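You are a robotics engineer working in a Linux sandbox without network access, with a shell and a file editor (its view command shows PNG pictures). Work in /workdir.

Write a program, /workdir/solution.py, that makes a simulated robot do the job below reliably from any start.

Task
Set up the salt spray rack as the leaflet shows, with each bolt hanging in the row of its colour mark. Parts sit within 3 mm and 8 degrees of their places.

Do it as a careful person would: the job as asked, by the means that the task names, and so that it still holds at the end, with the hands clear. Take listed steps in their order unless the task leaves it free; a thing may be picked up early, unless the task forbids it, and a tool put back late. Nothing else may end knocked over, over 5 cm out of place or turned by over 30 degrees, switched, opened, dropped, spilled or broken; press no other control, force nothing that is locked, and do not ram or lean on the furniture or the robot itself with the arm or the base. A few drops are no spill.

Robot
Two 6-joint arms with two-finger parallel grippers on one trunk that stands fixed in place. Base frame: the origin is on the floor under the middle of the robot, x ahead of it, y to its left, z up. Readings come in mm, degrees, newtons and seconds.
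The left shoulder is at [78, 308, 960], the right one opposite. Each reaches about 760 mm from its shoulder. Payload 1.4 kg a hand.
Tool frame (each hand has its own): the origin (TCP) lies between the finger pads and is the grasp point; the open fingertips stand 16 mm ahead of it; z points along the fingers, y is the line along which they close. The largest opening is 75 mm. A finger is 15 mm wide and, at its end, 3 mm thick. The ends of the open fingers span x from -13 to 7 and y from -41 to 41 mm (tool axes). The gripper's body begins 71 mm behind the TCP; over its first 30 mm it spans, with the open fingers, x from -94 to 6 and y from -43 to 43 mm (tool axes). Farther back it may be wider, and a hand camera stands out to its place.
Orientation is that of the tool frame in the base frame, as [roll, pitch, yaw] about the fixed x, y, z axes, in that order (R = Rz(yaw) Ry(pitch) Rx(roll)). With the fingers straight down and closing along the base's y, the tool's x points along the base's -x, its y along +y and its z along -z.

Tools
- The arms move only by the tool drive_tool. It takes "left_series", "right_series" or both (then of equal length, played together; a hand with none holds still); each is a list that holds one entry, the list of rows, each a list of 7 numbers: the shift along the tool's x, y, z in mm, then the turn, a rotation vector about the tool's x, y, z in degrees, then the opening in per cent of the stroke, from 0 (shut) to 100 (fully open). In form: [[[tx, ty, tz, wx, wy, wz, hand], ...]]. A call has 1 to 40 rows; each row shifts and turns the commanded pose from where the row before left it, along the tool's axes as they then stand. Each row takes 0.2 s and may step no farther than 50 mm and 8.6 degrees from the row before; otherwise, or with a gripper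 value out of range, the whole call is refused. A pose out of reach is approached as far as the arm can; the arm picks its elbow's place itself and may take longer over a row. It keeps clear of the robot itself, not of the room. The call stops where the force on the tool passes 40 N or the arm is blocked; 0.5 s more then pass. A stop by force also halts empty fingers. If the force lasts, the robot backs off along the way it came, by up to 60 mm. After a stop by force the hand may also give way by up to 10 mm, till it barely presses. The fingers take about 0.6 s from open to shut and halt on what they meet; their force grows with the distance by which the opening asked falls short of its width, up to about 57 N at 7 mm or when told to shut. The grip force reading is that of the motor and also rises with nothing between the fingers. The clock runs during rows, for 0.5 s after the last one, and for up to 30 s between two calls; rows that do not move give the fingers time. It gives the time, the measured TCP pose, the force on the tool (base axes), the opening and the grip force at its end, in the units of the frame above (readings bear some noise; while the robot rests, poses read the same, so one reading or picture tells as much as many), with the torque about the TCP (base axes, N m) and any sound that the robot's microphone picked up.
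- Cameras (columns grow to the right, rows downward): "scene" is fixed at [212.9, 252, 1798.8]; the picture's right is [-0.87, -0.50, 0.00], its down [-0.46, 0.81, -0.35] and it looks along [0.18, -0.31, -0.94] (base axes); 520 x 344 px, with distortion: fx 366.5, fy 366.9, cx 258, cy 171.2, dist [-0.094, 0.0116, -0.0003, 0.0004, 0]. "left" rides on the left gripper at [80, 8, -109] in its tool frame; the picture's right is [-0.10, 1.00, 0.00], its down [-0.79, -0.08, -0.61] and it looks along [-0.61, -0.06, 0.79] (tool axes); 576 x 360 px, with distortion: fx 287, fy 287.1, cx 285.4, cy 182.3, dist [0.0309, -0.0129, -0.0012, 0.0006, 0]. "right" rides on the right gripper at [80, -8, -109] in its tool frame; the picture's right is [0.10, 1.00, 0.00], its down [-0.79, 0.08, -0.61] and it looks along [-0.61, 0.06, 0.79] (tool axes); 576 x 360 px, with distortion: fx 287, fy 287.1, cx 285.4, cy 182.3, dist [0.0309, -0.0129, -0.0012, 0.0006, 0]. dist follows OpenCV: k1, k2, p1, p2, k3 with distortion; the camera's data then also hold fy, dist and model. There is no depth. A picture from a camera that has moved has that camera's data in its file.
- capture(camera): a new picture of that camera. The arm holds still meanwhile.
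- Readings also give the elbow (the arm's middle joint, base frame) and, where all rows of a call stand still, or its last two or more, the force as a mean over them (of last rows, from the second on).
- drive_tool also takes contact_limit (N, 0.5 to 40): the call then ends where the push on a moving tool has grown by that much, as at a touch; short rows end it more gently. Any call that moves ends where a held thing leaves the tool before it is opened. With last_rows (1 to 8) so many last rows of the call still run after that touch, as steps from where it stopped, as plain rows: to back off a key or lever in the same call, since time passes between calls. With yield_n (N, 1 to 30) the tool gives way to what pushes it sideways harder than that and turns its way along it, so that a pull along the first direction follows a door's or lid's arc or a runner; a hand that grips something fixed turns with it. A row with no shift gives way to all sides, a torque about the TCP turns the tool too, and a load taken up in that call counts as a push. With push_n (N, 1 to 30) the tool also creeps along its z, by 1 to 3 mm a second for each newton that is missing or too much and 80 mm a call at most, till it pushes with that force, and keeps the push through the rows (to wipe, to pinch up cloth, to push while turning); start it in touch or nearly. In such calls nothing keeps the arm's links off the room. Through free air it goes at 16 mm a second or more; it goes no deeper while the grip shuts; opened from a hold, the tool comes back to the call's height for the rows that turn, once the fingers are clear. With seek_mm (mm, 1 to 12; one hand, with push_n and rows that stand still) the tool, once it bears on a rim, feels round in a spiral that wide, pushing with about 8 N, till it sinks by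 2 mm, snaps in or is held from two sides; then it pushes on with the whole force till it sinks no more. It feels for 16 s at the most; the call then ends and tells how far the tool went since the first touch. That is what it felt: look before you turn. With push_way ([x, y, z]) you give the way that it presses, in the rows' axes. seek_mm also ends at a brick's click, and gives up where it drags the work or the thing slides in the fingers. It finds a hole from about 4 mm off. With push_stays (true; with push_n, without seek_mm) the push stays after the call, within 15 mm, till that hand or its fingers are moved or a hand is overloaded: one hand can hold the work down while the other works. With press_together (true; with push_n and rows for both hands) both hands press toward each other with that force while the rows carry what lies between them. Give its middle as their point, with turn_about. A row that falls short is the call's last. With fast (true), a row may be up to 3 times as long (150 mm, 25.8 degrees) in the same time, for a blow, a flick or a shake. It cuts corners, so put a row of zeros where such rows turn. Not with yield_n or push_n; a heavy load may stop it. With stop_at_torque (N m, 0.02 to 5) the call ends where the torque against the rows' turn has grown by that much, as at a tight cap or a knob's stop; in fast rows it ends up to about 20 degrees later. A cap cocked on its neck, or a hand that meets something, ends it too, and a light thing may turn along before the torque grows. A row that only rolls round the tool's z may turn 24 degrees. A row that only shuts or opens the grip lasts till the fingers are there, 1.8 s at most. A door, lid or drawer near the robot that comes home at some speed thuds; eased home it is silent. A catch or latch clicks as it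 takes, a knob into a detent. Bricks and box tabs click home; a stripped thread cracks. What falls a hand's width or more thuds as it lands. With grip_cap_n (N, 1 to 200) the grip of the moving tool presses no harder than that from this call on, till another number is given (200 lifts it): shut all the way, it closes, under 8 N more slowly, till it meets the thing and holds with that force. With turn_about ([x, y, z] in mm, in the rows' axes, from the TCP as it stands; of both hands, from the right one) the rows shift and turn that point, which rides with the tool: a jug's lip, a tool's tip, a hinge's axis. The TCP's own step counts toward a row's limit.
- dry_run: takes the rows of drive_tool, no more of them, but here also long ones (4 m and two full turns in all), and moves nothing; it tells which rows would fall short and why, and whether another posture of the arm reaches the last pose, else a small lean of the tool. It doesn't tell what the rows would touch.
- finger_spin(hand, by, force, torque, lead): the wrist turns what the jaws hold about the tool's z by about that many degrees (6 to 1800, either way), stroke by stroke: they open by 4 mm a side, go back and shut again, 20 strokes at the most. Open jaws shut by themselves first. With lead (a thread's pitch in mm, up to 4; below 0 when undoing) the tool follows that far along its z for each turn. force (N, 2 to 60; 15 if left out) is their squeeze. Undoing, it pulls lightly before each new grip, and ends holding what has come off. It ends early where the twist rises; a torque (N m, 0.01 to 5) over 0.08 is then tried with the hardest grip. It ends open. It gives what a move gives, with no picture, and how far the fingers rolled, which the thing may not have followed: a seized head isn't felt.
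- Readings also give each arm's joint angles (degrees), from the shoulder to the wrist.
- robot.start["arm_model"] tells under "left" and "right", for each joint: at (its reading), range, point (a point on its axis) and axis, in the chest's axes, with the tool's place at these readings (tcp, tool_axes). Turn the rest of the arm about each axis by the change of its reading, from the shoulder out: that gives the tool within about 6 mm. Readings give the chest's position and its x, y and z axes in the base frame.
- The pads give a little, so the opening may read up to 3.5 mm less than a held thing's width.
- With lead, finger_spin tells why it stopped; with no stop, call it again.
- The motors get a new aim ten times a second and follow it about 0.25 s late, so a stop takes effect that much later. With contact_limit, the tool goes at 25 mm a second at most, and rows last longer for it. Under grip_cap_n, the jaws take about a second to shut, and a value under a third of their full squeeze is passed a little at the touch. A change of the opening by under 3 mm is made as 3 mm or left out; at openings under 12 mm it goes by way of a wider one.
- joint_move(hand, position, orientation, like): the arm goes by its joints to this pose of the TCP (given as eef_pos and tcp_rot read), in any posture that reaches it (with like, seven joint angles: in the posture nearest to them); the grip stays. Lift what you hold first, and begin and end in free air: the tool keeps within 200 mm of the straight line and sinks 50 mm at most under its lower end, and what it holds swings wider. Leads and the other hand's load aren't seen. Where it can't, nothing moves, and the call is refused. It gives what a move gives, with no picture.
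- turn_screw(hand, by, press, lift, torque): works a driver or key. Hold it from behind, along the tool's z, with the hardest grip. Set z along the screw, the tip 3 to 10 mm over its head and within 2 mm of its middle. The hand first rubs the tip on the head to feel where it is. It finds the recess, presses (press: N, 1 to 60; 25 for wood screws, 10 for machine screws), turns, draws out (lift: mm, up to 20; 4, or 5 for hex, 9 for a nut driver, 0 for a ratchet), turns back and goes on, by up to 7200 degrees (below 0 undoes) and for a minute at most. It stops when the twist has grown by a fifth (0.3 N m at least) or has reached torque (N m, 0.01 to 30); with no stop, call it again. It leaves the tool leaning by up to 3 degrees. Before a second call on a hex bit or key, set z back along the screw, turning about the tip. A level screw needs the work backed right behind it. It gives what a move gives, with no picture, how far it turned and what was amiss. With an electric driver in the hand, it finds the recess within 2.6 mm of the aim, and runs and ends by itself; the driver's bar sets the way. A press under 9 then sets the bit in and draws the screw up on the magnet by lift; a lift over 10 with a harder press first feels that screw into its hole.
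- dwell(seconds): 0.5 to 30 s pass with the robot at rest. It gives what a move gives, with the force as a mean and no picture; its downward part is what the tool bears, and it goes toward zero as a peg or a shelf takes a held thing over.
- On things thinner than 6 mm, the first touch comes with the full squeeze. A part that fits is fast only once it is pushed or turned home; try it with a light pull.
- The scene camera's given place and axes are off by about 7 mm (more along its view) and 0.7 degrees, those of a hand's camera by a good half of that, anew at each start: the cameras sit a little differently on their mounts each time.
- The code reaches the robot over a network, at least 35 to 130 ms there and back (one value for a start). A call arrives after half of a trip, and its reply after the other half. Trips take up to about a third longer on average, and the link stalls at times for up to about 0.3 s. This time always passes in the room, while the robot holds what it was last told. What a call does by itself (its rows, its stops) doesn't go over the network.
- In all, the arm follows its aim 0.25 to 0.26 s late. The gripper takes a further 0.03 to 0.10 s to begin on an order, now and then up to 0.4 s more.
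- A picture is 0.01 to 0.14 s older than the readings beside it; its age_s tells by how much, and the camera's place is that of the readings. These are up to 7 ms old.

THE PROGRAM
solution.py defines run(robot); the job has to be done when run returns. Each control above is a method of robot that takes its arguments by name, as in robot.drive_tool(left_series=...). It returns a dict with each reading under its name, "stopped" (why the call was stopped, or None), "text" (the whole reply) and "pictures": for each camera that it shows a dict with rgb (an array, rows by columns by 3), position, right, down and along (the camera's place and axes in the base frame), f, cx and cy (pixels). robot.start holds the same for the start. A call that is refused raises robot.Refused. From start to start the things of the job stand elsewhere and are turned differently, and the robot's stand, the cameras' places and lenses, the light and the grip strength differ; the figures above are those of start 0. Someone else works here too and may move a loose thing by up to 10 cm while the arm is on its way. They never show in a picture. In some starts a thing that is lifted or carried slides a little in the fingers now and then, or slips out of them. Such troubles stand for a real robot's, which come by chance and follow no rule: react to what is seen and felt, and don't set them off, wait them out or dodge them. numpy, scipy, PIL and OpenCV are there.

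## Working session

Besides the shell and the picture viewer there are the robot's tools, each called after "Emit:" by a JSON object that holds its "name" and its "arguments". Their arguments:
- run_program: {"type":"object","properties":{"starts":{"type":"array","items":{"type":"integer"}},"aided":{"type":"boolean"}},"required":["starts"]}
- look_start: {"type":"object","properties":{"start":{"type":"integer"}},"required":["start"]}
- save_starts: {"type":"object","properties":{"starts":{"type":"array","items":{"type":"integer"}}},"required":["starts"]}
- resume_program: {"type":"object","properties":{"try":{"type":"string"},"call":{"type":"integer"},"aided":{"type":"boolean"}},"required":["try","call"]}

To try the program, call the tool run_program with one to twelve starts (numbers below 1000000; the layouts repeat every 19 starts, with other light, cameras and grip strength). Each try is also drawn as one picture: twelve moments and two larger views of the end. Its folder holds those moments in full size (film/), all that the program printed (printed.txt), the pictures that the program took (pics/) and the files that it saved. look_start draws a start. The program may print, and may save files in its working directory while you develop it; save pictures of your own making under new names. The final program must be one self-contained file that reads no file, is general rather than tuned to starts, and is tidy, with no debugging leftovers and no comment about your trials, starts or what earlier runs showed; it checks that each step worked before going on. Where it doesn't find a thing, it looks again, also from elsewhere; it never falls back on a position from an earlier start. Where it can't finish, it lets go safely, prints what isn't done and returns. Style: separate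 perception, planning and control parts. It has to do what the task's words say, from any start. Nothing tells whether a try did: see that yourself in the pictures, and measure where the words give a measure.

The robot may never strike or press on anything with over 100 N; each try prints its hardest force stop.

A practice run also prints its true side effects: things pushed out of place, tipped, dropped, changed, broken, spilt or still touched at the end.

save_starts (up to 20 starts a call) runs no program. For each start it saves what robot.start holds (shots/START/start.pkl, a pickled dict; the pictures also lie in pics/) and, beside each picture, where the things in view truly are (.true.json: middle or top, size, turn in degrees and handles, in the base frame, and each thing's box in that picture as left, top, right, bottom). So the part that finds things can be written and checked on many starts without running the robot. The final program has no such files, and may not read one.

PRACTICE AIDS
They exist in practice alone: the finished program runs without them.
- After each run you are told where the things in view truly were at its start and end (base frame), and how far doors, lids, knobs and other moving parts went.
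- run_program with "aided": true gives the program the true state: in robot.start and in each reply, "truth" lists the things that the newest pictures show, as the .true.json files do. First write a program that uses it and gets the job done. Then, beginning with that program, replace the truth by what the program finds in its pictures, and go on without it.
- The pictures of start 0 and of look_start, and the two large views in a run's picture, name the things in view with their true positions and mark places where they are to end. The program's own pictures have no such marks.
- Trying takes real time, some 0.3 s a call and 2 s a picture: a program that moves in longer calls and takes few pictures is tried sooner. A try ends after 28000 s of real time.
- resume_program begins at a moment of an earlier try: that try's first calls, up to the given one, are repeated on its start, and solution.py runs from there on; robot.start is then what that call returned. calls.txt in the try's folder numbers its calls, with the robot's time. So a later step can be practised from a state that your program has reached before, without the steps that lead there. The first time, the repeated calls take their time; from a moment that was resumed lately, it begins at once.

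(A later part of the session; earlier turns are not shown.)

```bash
cd /workdir; cat src/c_vision.py src/d_world.py
```

```text
# ======================================================================================
# Perception: fitting known shapes to the edges in pictures
# ======================================================================================

class View:
    """A picture without distortion, its edge field and the pose of its camera."""

    def __init__(self, picture):
        height, width = picture['rgb'].shape[:2]
        self.focal = vec(picture['f'], picture.get('fy', picture['f']))
        self.centre = vec(picture['cx'], picture['cy'])
        lens = np.array([[self.focal[0], 0, self.centre[0]], [0, self.focal[1], self.centre[1]], [0, 0, 1]])
        us, vs = cv2.initUndistortRectifyMap(lens, np.array(picture.get('dist', np.zeros(5)), float),
                                             None, lens, (width, height), cv2.CV_32FC1)
        self.rgb = cv2.remap(np.ascontiguousarray(picture['rgb']), us, vs, cv2.INTER_CUBIC,
                             borderMode=cv2.BORDER_REPLICATE)
        self.free = (us > 1) & (vs > 1) & (us < width - 2) & (vs < height - 2)
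        self.free[[0, -1]] = self.free[:, [0, -1]] = False
        left, _, right = np.linalg.svd(np.column_stack([picture[k] for k in ('right', 'down', 'along')]))
        self.pose = Pose(left @ right, picture['position'])
        smooth = cv2.GaussianBlur(self.rgb.astype(np.float32), (0, 0), .7)
        smooth *= 170 / max(np.percentile(smooth.mean(2), 80), 60)
        du, dv = cv2.Scharr(smooth, -1, 1, 0) / 32, cv2.Scharr(smooth, -1, 0, 1) / 32
        self.tensor = np.dstack([(du * du).mean(2), (du * dv).mean(2), (dv * dv).mean(2)])
        self.grain = max(1., float(np.sqrt(np.percentile(self.tensor[..., 0] + self.tensor[..., 2], 40))))

    def project(self, points):
        local = (points - self.pose.p) @ self.pose.R
        pixels = local[..., :2] / np.maximum(local[..., 2:], 1) * self.focal + self.centre
        return np.where(local[..., 2:] > 15, pixels, -1e4)

    def lookup(self, image, pixels):
        return image.reshape(-1, *image.shape[2:])[cell_index(pixels[..., 1], pixels[..., 0], image.shape)]

    def sees(self, points):
        return self.lookup(self.free, self.project(points))

    def cover(self, bodies, grow=0):
        """The pixels that the bodies cover."""
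        mask = np.zeros(self.free.shape, np.uint8)
        for body in bodies:
            for hull in body.hulls():
                local = (hull - self.pose.p) @ self.pose.R
                ahead, behind = local[local[:, 2] > 20], local[local[:, 2] <= 20]
                if len(ahead):
                    share = (ahead[:, None, 2:] - 20) / (ahead[:, None, 2:] - behind[None, :, 2:])
                    local = np.vstack([ahead, (ahead[:, None] + share * (behind - ahead[:, None])).reshape(-1, 3)])
                    pixels = (local[:, :2] / local[:, 2:] * self.focal + self.centre).round().astype(np.int32)
                    cv2.fillConvexPoly(mask, cv2.convexHull(pixels), 1)
        kernel = cv2.getStructuringElement(cv2.MORPH_ELLIPSE, (2 * abs(grow) + 1,) * 2)
        return (cv2.dilate if grow >= 0 else cv2.erode)(mask, kernel) > 0

    def contrast(self, tensor, normals):
        """How clearly (0 to 1) the edge field shows an edge across the normals, and its strength."""
        a, b = normals[..., 0], normals[..., 1]
        across = tensor[..., 0] * a * a + 2 * tensor[..., 1] * a * b + tensor[..., 2] * b * b
        strength = np.sqrt(np.maximum(4 * across - 3 * (tensor[..., 0] + tensor[..., 2]), 0))
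        above = np.maximum(strength - 1.2 * self.grain, 0)
        return above / (above + 4), strength

    def normals(self, points, steps):
        """Pixels of edge samples, the edge's normals there, and how much each sample counts."""
        pixels = self.project(points)
        along = (self.project(points + .1 * steps) - pixels) * 10
        return pixels, unit(along)[..., ::-1] * [-1, 1], np.minimum(norm(along) / 3, 1)

    def match(self, points, steps, reach):
        """For each edge sample: the offset to the nearest clear edge (px), its gradient by the
        sample's place (px/mm), its weight, and the weight that a perfect match would have."""
        pixels, normals, full = self.normals(points, steps)
        full = full * self.lookup(self.free, pixels)
        offsets = np.arange(-reach - .5, reach + .6, .5)
        probes = (pixels[:, None] + offsets[:, None] * normals[:, None]).astype(np.float32)
        clear, strength = self.contrast(cv2.remap(self.tensor, probes, None, cv2.INTER_LINEAR), normals[:, None])
        peak = (strength[:, 1:-1] > strength[:, :-2]) & (strength[:, 1:-1] >= strength[:, 2:])
        clear = peak * (clear * self.lookup(self.free, probes))[:, 1:-1]
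        best, row = (clear * np.exp(-(offsets[1:-1] / reach) ** 2)).argmax(1), np.arange(len(points))
        before, at, after = (strength[row, best + k] for k in range(3))
        offset = offsets[best + 1] + np.clip(.25 * (before - after) / np.minimum(before - 2 * at + after, -1e-6), -.5, .5)
        local = (points - self.pose.p) @ self.pose.R
        depth, scaled = np.maximum(local[:, 2:], 15), normals * self.focal
        gradient = np.hstack([scaled, -(scaled * local[:, :2]).sum(1, keepdims=True) / depth]) / depth
        return offset, gradient @ self.pose.R.T, clear[row, best] * full, full


class Fit:
    """Outcome of an edge fit: pose, information matrix, matched and visible amount of edge."""

    def __init__(self, pose, information, matched, visible):
        self.pose, self.information, self.matched, self.visible = pose, information, matched, visible

    @property
    def share(self):
        return self.matched / (self.visible + 3)


def information(shift, turn, frame=np.eye(3)):
    """Information matrix of a twist with these standard deviations along a frame's axes."""
    matrix = np.zeros((6, 6))
    matrix[:3, :3] = frame @ np.diag(np.ones(3) / np.square(shift)) @ frame.T
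    matrix[3:, 3:] = frame @ np.diag(np.ones(3) / np.square(turn)) @ frame.T
    return matrix


def fit_edges(observe, pose, prior, belief, reaches):
    """Moves a pose till its edges lie on those in the pictures, held by a belief about a prior pose.

    observe(pose, reach) gives the matches: offsets, their Jacobian by a twist, weights, full weights."""
    gained, matched, visible = np.zeros((6, 6)), 0., 0.
    for reach in reaches:
        offset, jacobian, weight, full = observe(pose, reach)
        twist, scale = np.zeros(6), max(reach / 3, .6)
        for _ in range(3):
            robust = weight / (1 + ((offset - jacobian @ twist) / scale) ** 2) / (1.5 * scale) ** 2
            gained = jacobian.T @ (jacobian * robust[:, None])
            twist = np.linalg.solve(gained + belief, jacobian.T @ (robust * offset) + belief @ pose.twist_to(prior))
        pose = pose.moved(twist)
        matched, visible = (weight * np.exp(-(offset - jacobian @ twist) ** 2 / 1.5)).sum(), full.sum()
    return Fit(pose, gained, matched, visible)


def matches(view, points, steps, reach, centre):
    """Edge matches with their Jacobian by a twist of the samples about a centre."""
    if not len(points):
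        return np.zeros(0), np.zeros((0, 6)), np.zeros(0), np.zeros(0)
    offset, gradient, weight, full = view.match(points, steps, reach)
    return offset, np.hstack([gradient, np.radians(np.cross(points - centre, gradient))]), weight, full


def joined(parts):
    return [np.concatenate(column) for column in zip(*parts)]


def fit_body(shape, pose, views, belief, others=(), reaches=(5, 4, 3, 2, 2), prior=None, offset=Pose()):
    """The pose that fits the views best, of a frame in which the shape has the given offset."""
    sights = {}

    def observe(at, reach):
        if reach not in sights:
            back = at.inv()
            sights[reach] = [(back(points), steps @ at.R) for points, steps in (
                Body(shape, at @ offset).edges(view.pose.p, others) for view in views)]
        return joined([matches(view, at(points), steps @ at.R.T, reach, at.p)
                       for view, (points, steps) in zip(views, sights[reach])])

    return fit_edges(observe, pose, prior or pose, belief, reaches)


def visible_edges(view, bodies, screens=()):
    """Edge samples of all bodies that lie in front of the camera and are not hidden."""
    points, steps = joined([body.edges(view.pose.p) for body in bodies])
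    pixels = view.project(points)
    keep = (np.abs(pixels - view.centre) < view.centre + 60).all(1)
    for body in (*bodies, *screens):
        keep[keep] = ~body.hides(points[keep], view.pose.p)
    return points[keep], steps[keep]


def fit_carrier(sights, mount, prior, belief, starts, reaches):
    """The pose of a frame that carries a camera, from (view, points, steps) seen by that camera."""
    def observe(at, reach, thin=1):
        found = []
        for view, points, steps in sights:
            view.pose = at @ mount
            offset, jacobian, weight, full = matches(view, points[::thin], steps[::thin], reach, at.p)
            found.append((offset, -jacobian, weight, full))
        return joined(found)

    if len(starts) > 1:
        thin = 1 + sum(len(sight[1]) for sight in sights) // 400
        rough = [fit_edges(lambda at, reach: observe(at, reach, thin), start, prior, belief, (10, 7, 4, 2))
                 for start in starts]
        starts = [max(rough, key=lambda fit: fit.matched).pose]
    fit = fit_edges(observe, starts[0], prior, belief, reaches)
    for view, _, _ in sights:
        view.pose = fit.pose @ mount
    return fit


def scatter(pose, covariance, count):
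    """The pose and others drawn about it."""
    twists = np.random.default_rng(0).multivariate_normal(np.zeros(6), covariance, count - 1)
    return [pose] + [pose.moved(twist) for twist in twists]


# ======================================================================================
# Perception: where the fixtures and the hands are
# ======================================================================================

class Trouble(Exception):
    """Something that keeps a step from being done as planned."""


def find_board(view):
    """The board's pose from the scene picture: bare wood with grey plates, on the blue table."""
    cell = 6.
    xs, ys = np.meshgrid(np.arange(-100, 1100, cell), np.arange(-900, 900, cell), indexing='ij')
    pixels = view.project(np.dstack([xs, ys, np.full_like(xs, BOARD_Z)]))
    colour = view.lookup(view.rgb, pixels).astype(np.float32)
    seen = view.lookup(view.free, pixels)
    warmth = (colour[..., 0] - colour[..., 2]) / (colour[..., 0] + colour[..., 2] + 60)
    warmth = (np.clip(warmth - np.median(warmth[seen]), -.15, .15) * seen).astype(np.float32)
    us, vs = np.meshgrid(np.arange(-45, 46) * cell, np.arange(-85, 86) * cell, indexing='ij')
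    best = (-1, None)
    for yaw in np.arange(-30, 31, 2.):
        x, y, _ = np.moveaxis(np.dstack([us, vs, 0 * us]) @ rot([0, 0, yaw]), -1, 0)
        pattern = np.where((abs(x) < 130) & (abs(y) < 400), 1., -1. * ((abs(x) < 190) & (abs(y) < 450)))
        pattern[(abs(x) < 60) & (abs(y) < 140) | (abs(x - DECK_SEAT[0]) < 56) & (abs(y - DECK_SEAT[1]) < 87)] = -.5
        _, score, _, (j, i) = cv2.minMaxLoc(cv2.matchTemplate(warmth, pattern.astype(np.float32), cv2.TM_CCORR_NORMED))
        if score > best[0]:
            best = (score, Pose(rot([0, 0, yaw]), (xs[i + 45, 0], ys[0, j + 85], 0)))
    return best[1] if best[0] > .35 else None


class HandTracker:
    """Learns from pictures how a hand's true pose differs from what its motors read (a Kalman filter).

    State: joint offsets, joint play, a drifting rest, sag of three joints, tool offset, foot offset."""

    DRIFT = vec(.07, .1, .1, .12, .1, .12)
    PLAY = .15
    SPREAD = np.concatenate([[.8, .8, 1.2, 2., 2.5, 2.5], [PLAY] * 6, DRIFT, [1., 1., 1.5],
                             [4, 4, 4, .8, .8, .8], [16, 16, 4, .3, .3, 1.2]])

    def __init__(self, kinematics):
        self.kinematics = kinematics
        self.state = np.zeros(len(self.SPREAD))
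        self.covariance = np.diag(self.SPREAD ** 2)
        self.joints, self.lean = None, np.zeros(6)

    def follow(self, joints, lean):
        """Takes a new reading; lean tells to which side each joint was last driven."""
        if self.joints is not None:
            keep = np.ones(len(self.state))
            keep[12:18] = np.exp(-norm(joints - self.joints) / 25)
            self.state *= keep
            self.covariance = self.covariance * np.outer(keep, keep) + np.diag((1 - keep ** 2) * self.SPREAD ** 2)
        self.joints, self.lean = joints, lean

    def _levers(self, joints):
        tool, elbow, wrist = self.kinematics.links(joints)
        hand, foot = tool(vec(-HAND_ASIDE, 0, -100)), self.kinematics.foot
        reach = [norm((point - foot)[..., :2]) for point in (hand, elbow, wrist)]
        levers = np.zeros(np.shape(joints))
        levers[..., 1:4] = np.stack([reach[0] - 400, reach[0] - reach[1] - 250, reach[0] - reach[2]], -1) / 300
        return levers

    def _bend(self, joints):
        return (self.state[:6] + self.state[6:12] * self.lean + self.state[12:18]
                + np.pad(self.state[18:21], (1, 2)) * self._levers(joints))

    def ends(self):
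        """The offsets of the arm's foot and of its tool."""
        return Pose().moved(self.state[27:], self.kinematics.foot), Pose().moved(self.state[21:27])

    def pose(self, joints=None):
        """The true pose of the tool at these readings (the present ones if left out)."""
        joints = self.joints if joints is None else joints
        foot, tool = self.ends()
        return foot @ self.kinematics.forward(joints + self._bend(joints)) @ tool

    def readings(self, pose):
        """The joint readings at which the tool truly has this pose (or these poses)."""
        foot, tool = self.ends()
        joints = self.kinematics.inverse(foot.inv() @ pose @ tool.inv())
        return joints - self._bend(joints - self._bend(joints))

    def _sensitivity(self):
        jacobian, pose = self.kinematics.jacobian(self.joints), self.pose()
        foot = np.eye(6)
        foot[:3, 3:] = -np.radians(skew(pose.p - self.kinematics.foot))
        return np.hstack([jacobian, jacobian * self.lean, jacobian, (jacobian * self._levers(self.joints))[:, 1:4],
                          np.kron(np.eye(2), pose.R), foot])

    def spread(self):
        """Covariance of the present pose, as a twist."""
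        sensitivity = self._sensitivity()
        return sensitivity @ self.covariance @ sensitivity.T + np.diag([.02] * 3 + [.001] * 3)

    def learn(self, fit):
        """Takes in a pose that was fitted to a picture with spread() as its prior."""
        spread = self.spread()
        gain = self.covariance @ self._sensitivity().T @ np.linalg.inv(spread)
        after = np.linalg.inv(np.linalg.inv(spread) + fit.information / 3)
        for _ in range(2):
            self.state = self.state + gain @ self.pose().twist_to(fit.pose)
        self.covariance = self.covariance - gain @ (spread - after) @ gain.T


class HandCamera:
    """The camera on a hand: finds its mount from the fingers, and its pose from the fixtures."""

    def __init__(self, tracker):
        self.tracker, self.mount = tracker, None

    def calibrate(self, shots, reading):
        """shots are (picture, opening) pairs taken with the tool's pose read as reading."""
        views = [View(picture) for picture, _ in shots]
        nominal = Pose((reading.inv() @ views[0].pose).R, (80, 8 * self.tracker.kinematics.side, -109))
        hands = [hand_shape(opening) for _, opening in shots]
        belief = information(4, .4)
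        self.mount = fit_carrier([(view, hand.points, hand.tangents) for view, hand in zip(views, hands)], Pose(),
                                 nominal, belief, scatter(nominal, np.linalg.inv(belief), 16), (4, 3, 2, 2)).pose

    def locate(self, picture, opening, landmarks, screens):
        """The view with its true pose and without the hand's pixels, and whether the landmarks bear that pose out."""
        view = View(picture)
        view.pose = self.mount
        view.free &= ~view.cover([Body(hand_shape(opening), Pose())], 3)
        prior, spread = self.tracker.pose(), self.tracker.spread()
        doubt = np.sqrt(np.trace(spread[:3, :3])) + 5 * np.sqrt(np.trace(spread[3:, 3:]))
        for widen, count in ((1, 1 if doubt < 6 else 40), (9, 40)):
            fit = Fit(prior, None, 0, 0)
            for starts in (scatter(prior, widen * spread, count), None):
                view.pose = fit.pose @ self.mount
                fit = fit_carrier([(view, *visible_edges(view, landmarks, screens))], self.mount, prior,
                                  np.linalg.inv(widen * spread), starts or [fit.pose], (6, 4, 3) if starts else (2, 2))
            view.fit = fit
            if fit.share > .35 and fit.matched > 20:
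                self.tracker.learn(fit)
                return view, True
        view.pose = prior @ self.mount
        return view, False
```

```bash
cd /workdir; cat src/e_detect.py src/e_scene.py
```

```text
# ======================================================================================
# Perception: finding the loose things
# ======================================================================================

def colours_at(view, points, screens=()):
    """Pixel colours of the points that are in sight."""
    seen = view.sees(points)
    for body in screens:
        seen[seen] = ~body.hides(points[seen], view.pose.p)
    return view.lookup(view.rgb, view.project(points[seen])).astype(float)


def grid(x0, x1, y0, y1, z, cell):
    xs, ys = np.meshgrid(np.arange(x0, x1 + 1e-6, cell), np.arange(y0, y1 + 1e-6, cell), indexing='ij')
    return np.dstack([xs, ys, np.full_like(xs, z)])


def redness(rgb):
    return np.log((rgb[..., 0] + 20) / (rgb[..., 1] + 20))


def find_leaflet(views, board):
    """The leaflet as a body, found by its outline behind the board; None if it doesn't show."""
    shape, best = leaflet_shape(), (0, None)
    places = board(grid(LEAFLET_X - 28, LEAFLET_X + 28, -180, 180, 0, 4).reshape(-1, 3))
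    for yaw in np.arange(-12, 13, 1.5):
        turn, rating = board.R @ rot([0, 0, yaw]), 0
        points, steps = shape.points[::2] @ turn.T, shape.tangents[::2] @ turn.T
        for view in views:
            pixels = view.project(points + places[:, None])
            normals = view.normals(points + places.mean(0), steps)[1]
            rating = rating + ((view.contrast(view.lookup(view.tensor, pixels), normals)[0] - .15)
                               * view.lookup(view.free, pixels)).sum(1)
        best = max(best, (rating.max(), Pose(turn, places[rating.argmax()])), key=lambda option: option[0])
    if best[1] is None:
        return None
    fit = fit_body(shape, best[1], views, information((5, 5, .3), (.1, .1, 1.5)))
    return Body(shape, fit.pose) if fit.share > .3 and fit.matched > 25 else None


def find_cloth(views, board, fixtures):
    """The orange cloth as a body: the space that looks redder than the wood from every side."""
    wood = [colours_at(view, board(grid(-100, 120, -390, 390, BOARD_Z, 15).reshape(-1, 3)), fixtures) for view in views]
    level = np.median(redness(np.vstack(wood)))
    floor = board(grid(*TABLE, TABLE_Z, 6).reshape(-1, 3)).reshape(-1, int((TABLE[3] - TABLE[2]) / 6) + 1, 3)
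    cells = floor + np.arange(4, 65, 6)[:, None, None, None] * UP
    seen, red = np.zeros(cells.shape[:3]), np.zeros(cells.shape[:3])
    for view in views:
        on_wood = view.cover([fixtures[1]])
        mask = (redness(view.rgb.astype(np.float32)) > level + np.where(on_wood, .22, 0)).astype(np.uint8)
        mask = cv2.morphologyEx(mask, cv2.MORPH_CLOSE, np.ones((7, 7), np.uint8))
        pixels = view.project(cells)
        seen += view.lookup(view.free, pixels)
        red += view.lookup(view.free & (mask > 0), pixels)
    filled = np.logical_and.accumulate((seen >= 2) & (red >= .9 * seen), axis=0)
    count, labels, stats, _ = cv2.connectedComponentsWithStats(
        cv2.morphologyEx(filled[2].astype(np.uint8), cv2.MORPH_OPEN, np.ones((5, 5), np.uint8)))
    if count < 2 or stats[1:, cv2.CC_STAT_AREA].max() < 100:
        return None
    patch = cv2.dilate((labels == 1 + stats[1:, cv2.CC_STAT_AREA].argmax()).astype(np.uint8), np.ones((5, 5), np.uint8))
    points = np.vstack([cells[filled & (patch > 0)], floor[filled[0] & (patch > 0)]])
    ways = np.vstack([circle(1, z, 14) for z in (-1, .3, 1.5)])
    return Body(Shape().solid(points[np.unique((points @ ways.T).argmax(0))]), Pose())


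class Clues:
    """The edges in a view that the known bodies do not explain; busy bodies carry patterns of their own."""

    BINS = 8

    def __init__(self, view, plain, busy):
        self.view = view
        points, steps = visible_edges(view, plain, busy)
        known = np.zeros(view.free.shape, np.uint8)
        ends = np.stack([view.project(points - steps / 2), view.project(points + steps / 2)], 1)
        cv2.polylines(known, list(ends[(ends > -1e3).all((1, 2))].round().astype(np.int32)), False, 1, 4)
        normals = circle(1, 0, 2 * self.BINS)[:self.BINS].astype(np.float32)
        self.edges = np.dstack([view.contrast(view.tensor, normal)[0] * (known == 0) for normal in normals])
        self.open = view.free & view.cover(plain, -3) & ~view.cover(busy, 3)
        near = cv2.dilate(self.edges, np.ones((5, 5), np.uint8))
        chance = np.where(self.open[..., None], .3, cv2.blur(near, (41, 41)) + .2) * np.where(known, .3, 1)[..., None]
        self.score = ((near - chance) * view.free[..., None]).astype(np.float32)
        self.marked = cv2.morphologyEx(((self.edges.max(2) > .55) & self.open).astype(np.uint8), cv2.MORPH_CLOSE,
                                       cv2.getStructuringElement(cv2.MORPH_ELLIPSE, (19, 19)))

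    def explain(self, body):
        cover = self.view.cover([body], 2)
        self.open &= ~cover
        self.edges[cover], self.score[cover] = 0, -.1

    def _read(self, layers, pixels, normals):
        bins = np.round(np.arctan2(normals[..., 1], normals[..., 0]) * self.BINS / np.pi).astype(int) % self.BINS
        return layers.take(cell_index(pixels[..., 1], pixels[..., 0], layers.shape) * self.BINS + bins)

    def rate(self, points, steps, shifts):
        """How well the edge samples meet unexplained edges, for each of their shifts."""
        pixels, normals, weight = self.view.normals(points, steps)
        slopes = self.view.project(points[:, None] + np.eye(3)) - pixels[:, None]
        return weight @ self._read(self.score, pixels[:, None] + shifts @ slopes, normals[:, None])

    def support(self, body, screens):
        """The amount of the body's edges that lies on unexplained edges, and their whole amount."""
        pixels, normals, weight = self.view.normals(*body.edges(self.view.pose.p, screens))
        weight = weight * self.view.lookup(self.view.free, pixels)
        return vec(weight @ self._read(self.edges, pixels, normals), weight.sum())


def likely_spots(clues, ground):
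    """Places where the views agree that something stands, as (agreement, place), the clearest first."""
    heights = ground.heights[::2, ::2]
    cells = np.argwhere((heights > TABLE_Z - 1) & (heights < DECK_Z + 10))
    floor = np.column_stack([ground.CORNER + cells * 2 * ground.CELL, heights[tuple(cells.T)]])
    agreement = np.zeros(heights.shape, np.float32)
    for rise in (10, 25, 50):
        seen, marked = 1., 0.
        for clue in clues:
            pixels = clue.view.project(floor + rise * UP)
            seen = seen + clue.view.lookup(clue.open, pixels)
            marked = marked + clue.view.lookup(clue.open * clue.marked, pixels)
        agreement[tuple(cells.T)] += np.maximum(marked / seen - .35, 0)
    agreement = cv2.GaussianBlur(agreement, (0, 0), 2)
    peaks = np.argwhere((agreement > .04) & (agreement == cv2.dilate(agreement, np.ones((9, 9), np.uint8))))
    return sorted(((agreement[tuple(peak)], ground.CORNER + peak * 2 * ground.CELL) for peak in peaks),
                  key=lambda spot: -spot[0])


def resting_places(kind, turn, spots, ground):
    """Where the part's middle lies when it rests over those of the spots that bear it in this attitude."""
    skin = (kind.skin - kind.middle) @ turn.T
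    skin = skin[skin[:, 2] < skin[:, 2].min() + (60 if kind is TUBE else 22)]
    skin = skin[::1 + len(skin) // 70]
    gaps = ground.gap(np.moveaxis(np.pad(spots, ((0, 0), (0, 1))).T[:, :, None] + skin.T[:, None], 0, -1))
    lowest = gaps.min(1)
    touching = gaps < lowest[:, None] + 2.5
    borne = (touching @ (1. * (skin @ circle(1, 0, 6).T > -4))).all(1) & (-lowest > TABLE_Z) & (-lowest < DECK_Z + 70)
    return np.column_stack([spots, -lowest])[borne]


def guess_pose(kind, spot, clues, ground):
    """The best rough pose of a part that covers a spot, with its rating."""
    offsets, best = grid(-60, 60, -60, 60, 0, 3).reshape(-1, 3)[:, :2], (0, None)
    for turn in kind.rests:
        axis = turn[:2, 2] * kind.length * .4
        along = np.clip(offsets @ axis / (axis @ axis + 1e-6), -1, 1)
        near = norm(offsets - along[:, None] * axis) < (50 if kind is DECK else 26 if kind is FUNNEL else 19)
        places = resting_places(kind, turn, offsets[near] + spot, ground)
        if len(places) > 1:
            centre = np.median(places, 0)
            body = Body(kind.shape, Pose(turn, centre - turn @ kind.middle))
            rating = sum(2 * clue.rate(*(array[::2] for array in body.edges(clue.view.pose.p)), places - centre)
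                         for clue in clues)
            if rating.max() > best[0]:
                best = (rating.max(), body.pose.shifted(places[rating.argmax()] - centre))
    return best


def tube_way_round(pose, views):
    """The tube's pose with z toward its open end: the scale's rings run nearer to that end."""
    def ring(view, height):
        eye = pose.inv()(view.pose.p)
        arc = circle(15.5, 0, 48, phase=np.degrees(np.arctan2(eye[1], eye[0])))[np.arange(-5, 6)]
        points = pose(arc + (height + np.arange(-4.5, 4.6, .5))[:, None, None] * UP)
        levels = cv2.remap(view.rgb[..., 0].astype(np.float32), view.project(points).astype(np.float32), None,
                           cv2.INTER_LINEAR).mean(1)
        return (np.minimum(levels[:-10], levels[10:]) - levels[5:-5]).max() if view.sees(points).all() else np.nan

    depths = np.array([[ring(view, height) for height in (74, 11)] for view in views])
    top, foot = np.nansum(depths, 0) / (np.isfinite(depths).sum(0) + 1e-6)
    return pose @ Pose(rot([180, 0, 0]), (0, 0, TUBE.length)) if foot > top + 1.5 else pose


def identify(spot, kinds, clues, ground, screens):
    """The part that explains a spot best, how sure that is (1 is sure enough) and its merit."""
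    middle = vec(*spot, 20 - ground.gap(vec(*spot, 0)))
    clues = sorted((clue for clue in clues if clue.view.sees(middle)),
                   key=lambda clue: norm(clue.view.pose.p - middle) / (clue.view.sees(middle + circle(25, 0, 6)).mean() + .1))
    best = (None, 0., 0.)
    for kind in kinds if len(clues) > 1 else ():
        rating, pose = guess_pose(kind, spot, clues[:4], ground)
        if rating > 25:
            fit = fit_body(kind.shape, pose, [clue.view for clue in clues[:6]], information(5, 10), screens, (5, 4, 3, 3, 2, 2))
            part = Part(kind, fit.pose)
            met, whole = sum(clue.support(part, screens) for clue in clues[:6])
            if fit.share * (met - .2 * whole) > best[2]:
                sure = min(fit.share / .38, met / (whole + 10) / .35, fit.matched / 85)
                best = (part, sure, fit.share * (met - .2 * whole))
    if best[0] is not None and best[0].kind is TUBE:
        best[0].pose = tube_way_round(best[0].pose, [clue.view for clue in clues])
    return best


def find_parts(views, wanted, plain, busy, ground):
    """Searches the views for a list of kinds: gives the parts found and the places that need a closer look."""
    clues = [Clues(view, plain, busy) for view in views]
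    kinds, found, doubts, tried = [kind for kind in KINDS if kind in wanted], [], [], []
    spots = likely_spots(clues, ground)
    while spots and len(tried) < 12 + len(wanted):
        agreement, spot = spots.pop(0)
        if agreement < .3 and all(sum(part.kind is kind for _, part in found) >= wanted.count(kind) for kind in kinds):
            break
        if all(norm(spot - other) > 14 for other in tried):
            part, sure, merit = identify(spot, kinds, clues, ground, plain + busy + [part for _, part in found])
            if sure >= 1:
                found.append((merit, part))
                for clue in clues:
                    clue.explain(part)
                spots = likely_spots(clues, ground)
            else:
                tried.append(spot)
                doubts.append((sure + agreement, vec(*spot, 15 - ground.gap(vec(*spot, 0)))))
    found.sort(key=lambda item: -item[0])
    parts = [part for kind in kinds for part in [part for _, part in found if part.kind is kind][:wanted.count(kind)]]
    return parts, [place for _, place in sorted(doubts, key=lambda doubt: -doubt[0])]


def tone(views, body, board, screens):
    """Yellowness and brightness of a body, beside those of the board's wood in the same pictures."""
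    wood, tones = board(grid(-100, 120, -390, 390, BOARD_Z, 15).reshape(-1, 3)), []
    for view in views:
        middle = np.vstack(body.hulls()).mean(0)
        nearer = [other for other in screens if isinstance(other, Part) and other is not body
                  and norm(other.middle - view.pose.p) < norm(middle - view.pose.p) - 15]
        own = view.rgb[view.cover([body], -2) & view.free & ~view.cover(nearer)].astype(float)
        reference = colours_at(view, wood, screens)
        if len(own) > 60 and len(reference) > 10:
            r, g, b = (np.log(own + 8) - np.log(np.median(reference, 0) + 8)).T
            tones.append((np.median((r + g) / 2 - b), np.median(g)))
    return np.median(tones, 0) if tones else None


# ======================================================================================
# Perception: what is known of the work place
# ======================================================================================

class Site:
    """A place for a part on a carrier body.

    depth: how far the part goes in; slide: how far above its seat it may be let go;
    lands: the pose in which it comes to rest, if it is let go leaning."""

    def __init__(self, carrier, local, depth=0., slide=0., lands=None):
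        self.carrier, self.local, self.depth, self.slide, self.lands = carrier, local, depth, slide, lands

    @property
    def pose(self):
        return self.carrier.pose @ self.local

    def error(self, part):
        """How far the part is from sitting here, in mm and in degrees."""
        if part.kind.period:
            turn = norm(turn_of((part.pose @ part.kind.spins).R @ self.pose.R.T)).min()
        else:
            turn = min(angle(way * part.pose.axis, self.pose.axis) for way in ((1, -1) if part.kind is POST else (1,)))
        return norm(part.middle - self.pose(part.kind.middle)), turn


class World:
    """The fixtures and all parts that are not in a hand."""

    def __init__(self, board):
        self.board = board
        self.fixtures = [Body(shape(), board) for shape in (table_shape, board_shape, base_shape)]
        self.base = Body(self.fixtures[2].shape, board)
        self.platform = Body(PLATFORM, Pose())
        self.leaflet = self.cloth = None
        self.parts = [Part(POST, board @ Pose(None, (x, y, BOARD_Z + 2))) for x, y in POST_SEATS]
        self.parts.append(Part(DECK, board @ Pose(None, DECK_SEAT)))

    @property
    def busy(self):
        """Leaflet and cloth; till the leaflet is found, the whole strip in which it may stand counts."""
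        strip = Body(leaflet_shape(390), self.board @ Pose(None, (LEAFLET_X - 15, 0, 0)))
        return [self.leaflet or strip] + ([self.cloth] if self.cloth else [])

    def others(self, *without):
        return self.busy + [part for part in self.parts if part not in without]

    def relief(self, *without):
        return Relief(self.fixtures + [self.platform] + self.others(*without))

    def refit(self, body, views, shift=(3, 3, .5), turn=(1, 1, 6), screens=()):
        """Fits a body anew: True if it shows where it was thought to be, None if it is out of sight."""
        screens = [other for other in self.fixtures + self.others(body) if other.shape is not body.shape
                   or isinstance(body, Part)] + list(screens)
        fit = fit_body(body.shape, body.pose, views, information(shift, turn), screens)
        if fit.visible < 25:
            return None
        if fit.share < .4:
            fit = max([fit] + [fit_body(body.shape, start, views, information(shift, turn), screens, prior=body.pose)
                               for start in scatter(body.pose, np.linalg.inv(information(shift, turn)), 8)[1:]],
                      key=lambda option: option.share)
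        print('    refit', getattr(body, 'kind', NUT).name if isinstance(body, Part) else 'base', round(fit.share, 2), round(fit.visible), body.pose.twist_to(fit.pose))  # DEBUG
        if fit.share > .33:
            body.pose = fit.pose
        return fit.share > .33

    def missing(self, held=()):
        """The kinds of the parts whose place is not known."""
        known = [part.kind for part in (*self.parts, *held)]
        return [kind for kind in KINDS for _ in range(kind.count - known.count(kind))]

    def discover(self, views):
        """Searches the views for the missing parts; gives the places that need a closer look."""
        self.leaflet = self.leaflet or find_leaflet(views, self.board)
        self.cloth = self.cloth or find_cloth(views, self.board, self.fixtures)
        ground = Relief(self.fixtures + self.busy[:1] + [part for part in self.parts if part.kind is DECK])
        found, doubts = find_parts(views, self.missing(), self.fixtures + self.parts, self.busy, ground)
        self.parts += found
        for part in found:
            if part.kind is BOLT:
                part.finish = self.finish_of(part, views, dark=-.75)
                if part.finish is None:
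                    self.parts.remove(part)
        return doubts

    def finish_of(self, body, views, dark):
        seen = tone(views, body, self.board, self.fixtures + self.others())
        return None if seen is None else 'yellow' if seen[0] > .08 else 'black' if seen[1] < dark else 'zinc'

    def read_marks(self, views):
        """The finish that the colour mark of each row asks for; None unless all three are clear."""
        marks = [self.finish_of(Body(Shape().box(MARK_X - 7, MARK_X + 7, DECK_Y + row - 15, DECK_Y + row + 15,
                                                 BASE_Z - .1, BASE_Z), self.board), views, dark=-.15) for row in ROWS]
        return dict(zip(marks, ROWS)) if set(marks) == {'zinc', 'yellow', 'black'} else None
```

```bash
cd /workdir; cat src/f_plan.py src/f_task.py
```

```text
# ======================================================================================
# Planning: clearance and routes
# ======================================================================================

CROWDED = 1000.
CEILING = 850.
GAPS = (((2, .5), (4, 1.5), (8, 2)), ((2, 2), (6, 5), (12, 8)), ((6, 5), (12, 11), (22, 20)))


def crowding(relief, tool, probes):
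    """A cost for hand poses: nothing in free space, a little near things, CROWDED in collision."""
    cost = np.zeros(len(tool.p))
    for points, levels in zip(probes, GAPS):
        open_ = np.flatnonzero(cost < CROWDED)
        placed = tool[open_](points)
        for (aside, below), price in zip(levels[::-1], (1., 4., CROWDED)):
            near = (relief.gap(placed, aside) < below).any(1)
            open_, placed = open_[near], placed[near]
            cost[open_] += price
    return cost


def arm_is_clear(relief, kinematics, joints):
    """Whether wrist and forearm keep well clear at these joint angles."""
    tool, elbow, wrist = kinematics.links(joints)
    housing = tool(vec(-HAND_ASIDE, 0, -HAND))
    out = unit((wrist - kinematics.foot) * [1, 1, 0])
    points = np.stack([housing, housing + 45 * out, wrist, (wrist + housing) / 2 + 45 * out, (wrist + elbow) / 2], -2)
    return (relief.gap(points, 44) > 45).all(-1)


def joint_line(a, b, step):
    return np.linspace(a, b, 2 + int(np.abs(b - a).max() / step))


def plan_route(relief, tracker, start, goal, probes, load=None):
    """Joint waypoints from start to goal that keep clear and travel above the loose things."""
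    kinematics = tracker.kinematics
    outline = np.vstack([group[::3] for group in probes] + ([] if load is None else [load]))

    def price(a, b):
        joints = joint_line(a, b, 1.5)
        tool = tracker.pose(joints)
        points = tool(outline)
        cost = crowding(relief, tool, probes) + CROWDED * ~arm_is_clear(relief, kinematics, joints)
        if load is not None:
            held = tool(load)
            cost += CROWDED * (relief.gap(held, 2) < 1).any(1) + 4 * (relief.gap(held, 12) < 12).any(1)
        travel = np.diff(points, axis=0)
        low = np.clip((CEILING - points[1:, :, 2]) / 20, 0, 2)
        return (norm(travel).max(1).sum() / 100 + (low * norm(travel[..., :2])).max(1).sum() / 15
                + cost[1:-1].sum() * (1 if cost[1:-1].max(initial=0) >= CROWDED else .3))

    def stops(joints):
        pose = tracker.pose(joints)
        inward = unit((kinematics.foot - pose.p) * [1, 1, 0])
        shifts = [rise * UP + back * inward for rise in (30, 65, 100, 140) for back in (0, .8 * rise)]
        found = tracker.readings(pose.shifted(np.array(shifts)))
        return [(joints, 0.)] + [(q, price(joints, q)) for q in found[kinematics.slack(found) > 1]]

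    best = (price(start, goal), [start, goal])
    if best[0] > 1 + norm(tracker.pose(start).p - tracker.pose(goal).p) / 70:
        pairs = sorted(((ca + cb, a, b) for a, ca in stops(start) for b, cb in stops(goal)), key=lambda pair: pair[0])
        for ends, a, b in pairs:
            if ends + 1 < best[0]:
                middle = (a + b) / 2
                high = vec(middle[0], 10, 80, 65, 90, middle[5])
                best = min(best, (ends + price(a, b), [start, a, b, goal]), key=lambda option: option[0])
                if best[0] >= CROWDED / 20:
                    best = min(best, (ends + price(a, high) + price(high, b), [start, a, high, b, goal]),
                               key=lambda option: option[0])
    return best[1] if best[0] < CROWDED else None


# ======================================================================================
# Planning: where to look from
# ======================================================================================

def plan_views(world, tracker, sample, targets, limit, rng, near=330.):
    """Joint readings from which a hand's camera sees the targets, each from three sides if it can.

    sample is any view of that camera, posed in the tool frame."""
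    relief, side = world.relief(), tracker.kinematics.side
    count = 5000
    places = targets[rng.integers(len(targets), size=count)] * [1, 1, 0] + rng.uniform((-260, -170, 870), (40, 170, 990), (count, 3))
    outward = places - tracker.kinematics.foot
    tools = Pose(tool_turn(np.degrees(np.arctan2(outward[:, 1], outward[:, 0])) + rng.uniform(-80, 80, count),
                           rng.uniform(-20, 35, count)), places)
    joints = tracker.readings(tools)
    good = (tracker.kinematics.slack(joints) > 6) & (places[:, 1] * side > -150)
    tools, joints = tools[good], joints[good]
    outline = tools(np.vstack(hand_probes(FULL_OPENING, side))[::3])
    good = ((relief.gap(outline, 44) > 30) & (outline[..., 2] > CEILING + 10)).all(1) & arm_is_clear(relief, tracker.kinematics, joints)
    tools, joints = tools[good][:700], joints[good][:700]
    eyes, back = tools(sample.pose.p), tools.inv()
    landmarks = np.vstack([body.pose(body.shape.points[::6]) for body in world.fixtures[1:]])
    anchored = np.clip(sample.sees(back(landmarks)).sum(1) / 35, 0, 1) ** 2
    rays = eyes[:, None] - targets
    worth = sample.sees(back(targets)) * np.minimum(near / norm(rays), 1) ** 2 * anchored[:, None]
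    for aside in circle(22, 0, 4):
        worth *= .5 + .5 * sample.sees(back(targets + aside))
    for distance in (30, 55, 90):
        worth *= relief.gap(targets + unit(rays) * distance) > 0
    need, chosen = np.ones(len(targets)), []
    while len(joints) and len(chosen) < limit:
        gain = worth @ need
        best = gain.argmax()
        if gain[best] < .035 * len(targets) * (len(chosen) > 2):
            break
        chosen.append(joints[best])
        need = need * (1 - .55 * worth[best])
        worth = worth * np.where(worth[best] > .3, np.clip(angle(rays, rays[best]) / 25, 0, 1), 1)
    tour = [tracker.joints]
    while chosen:
        tour.append(chosen.pop(int(np.argmin([norm(q - tour[-1]) for q in chosen]))))
    return tour[1:]


# ======================================================================================
# Planning: how to grip a part and where to set it down on its way
# ======================================================================================

PITCHES = np.concatenate([np.arange(-140, -79, 15), np.arange(-70, 71, 5), np.arange(80, 141, 15)])
STAND_OFF = 38.
PICK_PLAY, RELEASE_PLAY = 13., 7.
HOP_COST = 14.


def holds_of(kind, grip):
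    """The tool's poses in the part's frame for one grip at all pitches, and what they cost."""
    height, place, spin, _, cost = grip
    turns = tool_turn(spin, PITCHES)
    return Pose(turns, height * UP - turns @ vec(-1.5, 0, place)), cost / 2 + np.minimum(abs(PITCHES) / 40, 2) ** 2


def ease(relief, tracker, tools, opening, rise):
    """The cost of working at these tool poses: coming along the fingers, and going up by rise."""
    kinematics, probes = tracker.kinematics, hand_probes(opening, tracker.kinematics.side)
    cost = np.zeros(len(tools.p))
    for back, up, share in ((0, 0, 1), (0, rise, .3), (STAND_OFF, 0, .3), (14, 0, .3), (0, rise / 2, .3)):
        index = np.flatnonzero(cost < CROWDED)
        poses = tools[index].shifted(up * UP - back * tools.axis[index])
        joints = tracker.readings(poses)
        slack = kinematics.slack(joints)
        cost[index[slack < 2]] = CROWDED
        index, poses, joints, slack = index[slack >= 2], poses[slack >= 2], joints[slack >= 2], slack[slack >= 2]
        if len(index):
            tight = crowding(relief, poses, probes) + CROWDED * ~arm_is_clear(relief, kinematics, joints)
            awkward = np.maximum(14 - slack, 0) / 6 + abs(joints[:, 4] - 90) / 60 + abs(joints[:, 5]) / 150
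            cost[index] += np.where(tight >= CROWDED, CROWDED, share * (tight + awkward))
    return cost


def hold_costs(relief, tracker, kind, pose, play, rise):
    """For each way to hold a part at this pose: the least cost, and the turn about its axis that has it."""
    costs = []
    for grip in kind.grips:
        holds, price = holds_of(kind, grip)
        tools = pose @ kind.spins[:, None] @ holds
        cost = ease(relief, tracker, Pose(tools.R.reshape(-1, 3, 3), tools.p.reshape(-1, 3)),
                    min(grip[3] + play, FULL_OPENING), rise)
        costs.append(cost.reshape(-1, len(PITCHES)) + price)
    return np.hstack(costs).min(0), np.hstack(costs).argmin(0)


def way_out(relief, part):
    """How far a part has to be lifted to come clear of what surrounds it."""
    return 15 + max(0., -relief.gap(part.pose(part.kind.skin), 4).min())


def clear_spots(world, relief, foot, count):
    """Level places with much room around them, within easy reach."""
    places = world.board(grid(-190, 150, -560, 560, 0, 10).reshape(-1, 3))
    places[:, 2] = -relief.gap(places)
    level = np.all([abs(relief.gap(places + aside)) < 1 for aside in (*circle(42, 0, 8), *circle(20, 0, 4))], 0)
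    room = sum(np.clip(relief.gap(places, margin) / 20 + 1, 0, 1) for margin in (44, 60, 80, 110))
    merit = np.where(level & (relief.gap(places, 44) > -1) & (abs(places[:, 2] - TABLE_Z - 6) < 8),
                     room - abs(norm((places - foot)[:, :2]) - 380) / 70, -np.inf)
    spots = []
    while len(spots) < count and merit.max() > -2:
        spots.append(places[merit.argmax()])
        merit[norm(places - spots[-1]) < 90] = -np.inf
    return spots


def stations(world, relief, part, foot):
    """Where a part can be set down for a new grip, as (cost, site)."""
    kind, found = part.kind, []
    floor, spins = Body(None, Pose()), (0, 30) if kind.period == 60 else (0,)
    if kind in (BOLT, POST):
        holes = [hole for hole in BLOCK_HOLES if relief.gap(world.board(vec(*hole, BLOCK_Z + 1)), 22) > 0]
        found += [(0, Site(world.fixtures[1], Pose(attitude(spin), (*hole, BOARD_Z)), BLOCK_Z - BOARD_Z, 8))
                  for hole in holes for spin in spins]
    for spot in clear_spots(world, relief, foot, 3):
        def set_down(turn):
            return Pose(turn, spot - turn @ kind.middle * [1, 1, 0] - (kind.skin @ turn.T)[:, 2].min() * UP)

        if kind is not POST:
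            found += [(25 if kind is BOLT else 0, Site(floor, set_down(attitude(spin)))) for spin in spins]
        for heading in range(0, 360, 45):
            if kind is NUT:
                found += [(3 + tilt / 6, Site(floor, set_down(attitude(heading, tilt, 30)), lands=set_down(attitude(heading + 30))))
                          for tilt in (25, 40)]
            elif kind is not DECK:
                found.append((6, Site(floor, set_down(attitude(heading, {BOLT: 85, FUNNEL: 66}.get(kind, 90), 30)))))
    return found


class Hop:
    """One carry: which tracker's arm does it, the tool's pose in the part's frame, the width held, and where to."""

    def __init__(self, cost, tracker, hold, width, site):
        self.cost, self.tracker, self.hold, self.width, self.site = cost, tracker, hold, width, site


def plan_hop(world, trackers, part, goal):
    """The first carry on the cheapest way that brings the part to its goal; None if there is none."""
    kind, relief = part.kind, world.relief(part)

    def costs(pose, play, rise):
        found = [hold_costs(relief, tracker, kind, pose, play, rise) for tracker in trackers]
        return np.concatenate([cost for cost, _ in found]), np.concatenate([spin for _, spin in found])

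    def put_costs(site):
        return costs(site.pose.shifted(site.slide * UP), RELEASE_PLAY, site.depth + 10 - site.slide)[0]

    take, spins = costs(part.pose, PICK_PLAY, way_out(relief, part))
    sites, onward = [goal], [put_costs(goal)]
    if take.min() < CROWDED and (take + onward[0]).min() > 2 * HOP_COST:
        stops = [stop for tracker in trackers for stop in stations(world, relief, part, tracker.kinematics.foot)]
        puts = np.array([put_costs(site) + price + HOP_COST for price, site in stops]).reshape(len(stops), len(take))
        takes = np.array([costs(site.lands or site.pose, PICK_PLAY, site.depth + 15)[0] for _, site in stops]).reshape(puts.shape)
        rest = (takes + onward[0]).min(1)
        rest = np.minimum(rest, ((takes[:, None] + puts).min(2) + rest).min(1, initial=np.inf))
        sites += [site for _, site in stops]
        onward += list(puts + rest[:, None])
    total = take + np.array(onward)
    site, choice = np.unravel_index(total.argmin(), total.shape)
    if total.min() >= CROWDED:
        return None
    arm, grip, pitch = np.unravel_index(choice, (len(trackers), len(kind.grips), len(PITCHES)))
    print('  hop', round(total.min(), 1), 'direct', round(total[0].min(), 1), 'arm', trackers[arm].kinematics.side, kind.grips[grip], PITCHES[pitch], 'goal' if site == 0 else (sites[site].pose.p, sites[site].pose.axis))  # DEBUG
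    return Hop(total.min(), trackers[arm], kind.spins[spins[choice]] @ holds_of(kind, kind.grips[grip])[0][pitch],
               kind.grips[grip][3], sites[site])


def plan_put(relief, tracker, held, opening, site):
    """The pose that the held part should have at the site (turned about its axis as suits the arm), or None."""
    seats = site.pose @ held.kind.spins
    cost = ease(relief, tracker, seats.shifted(site.slide * UP) @ held.pose.inv(),
                min(opening + RELEASE_PLAY, FULL_OPENING), site.depth + 10 - site.slide)
    return held.kind.spins[cost.argmin()] if cost.min() < CROWDED else None
```

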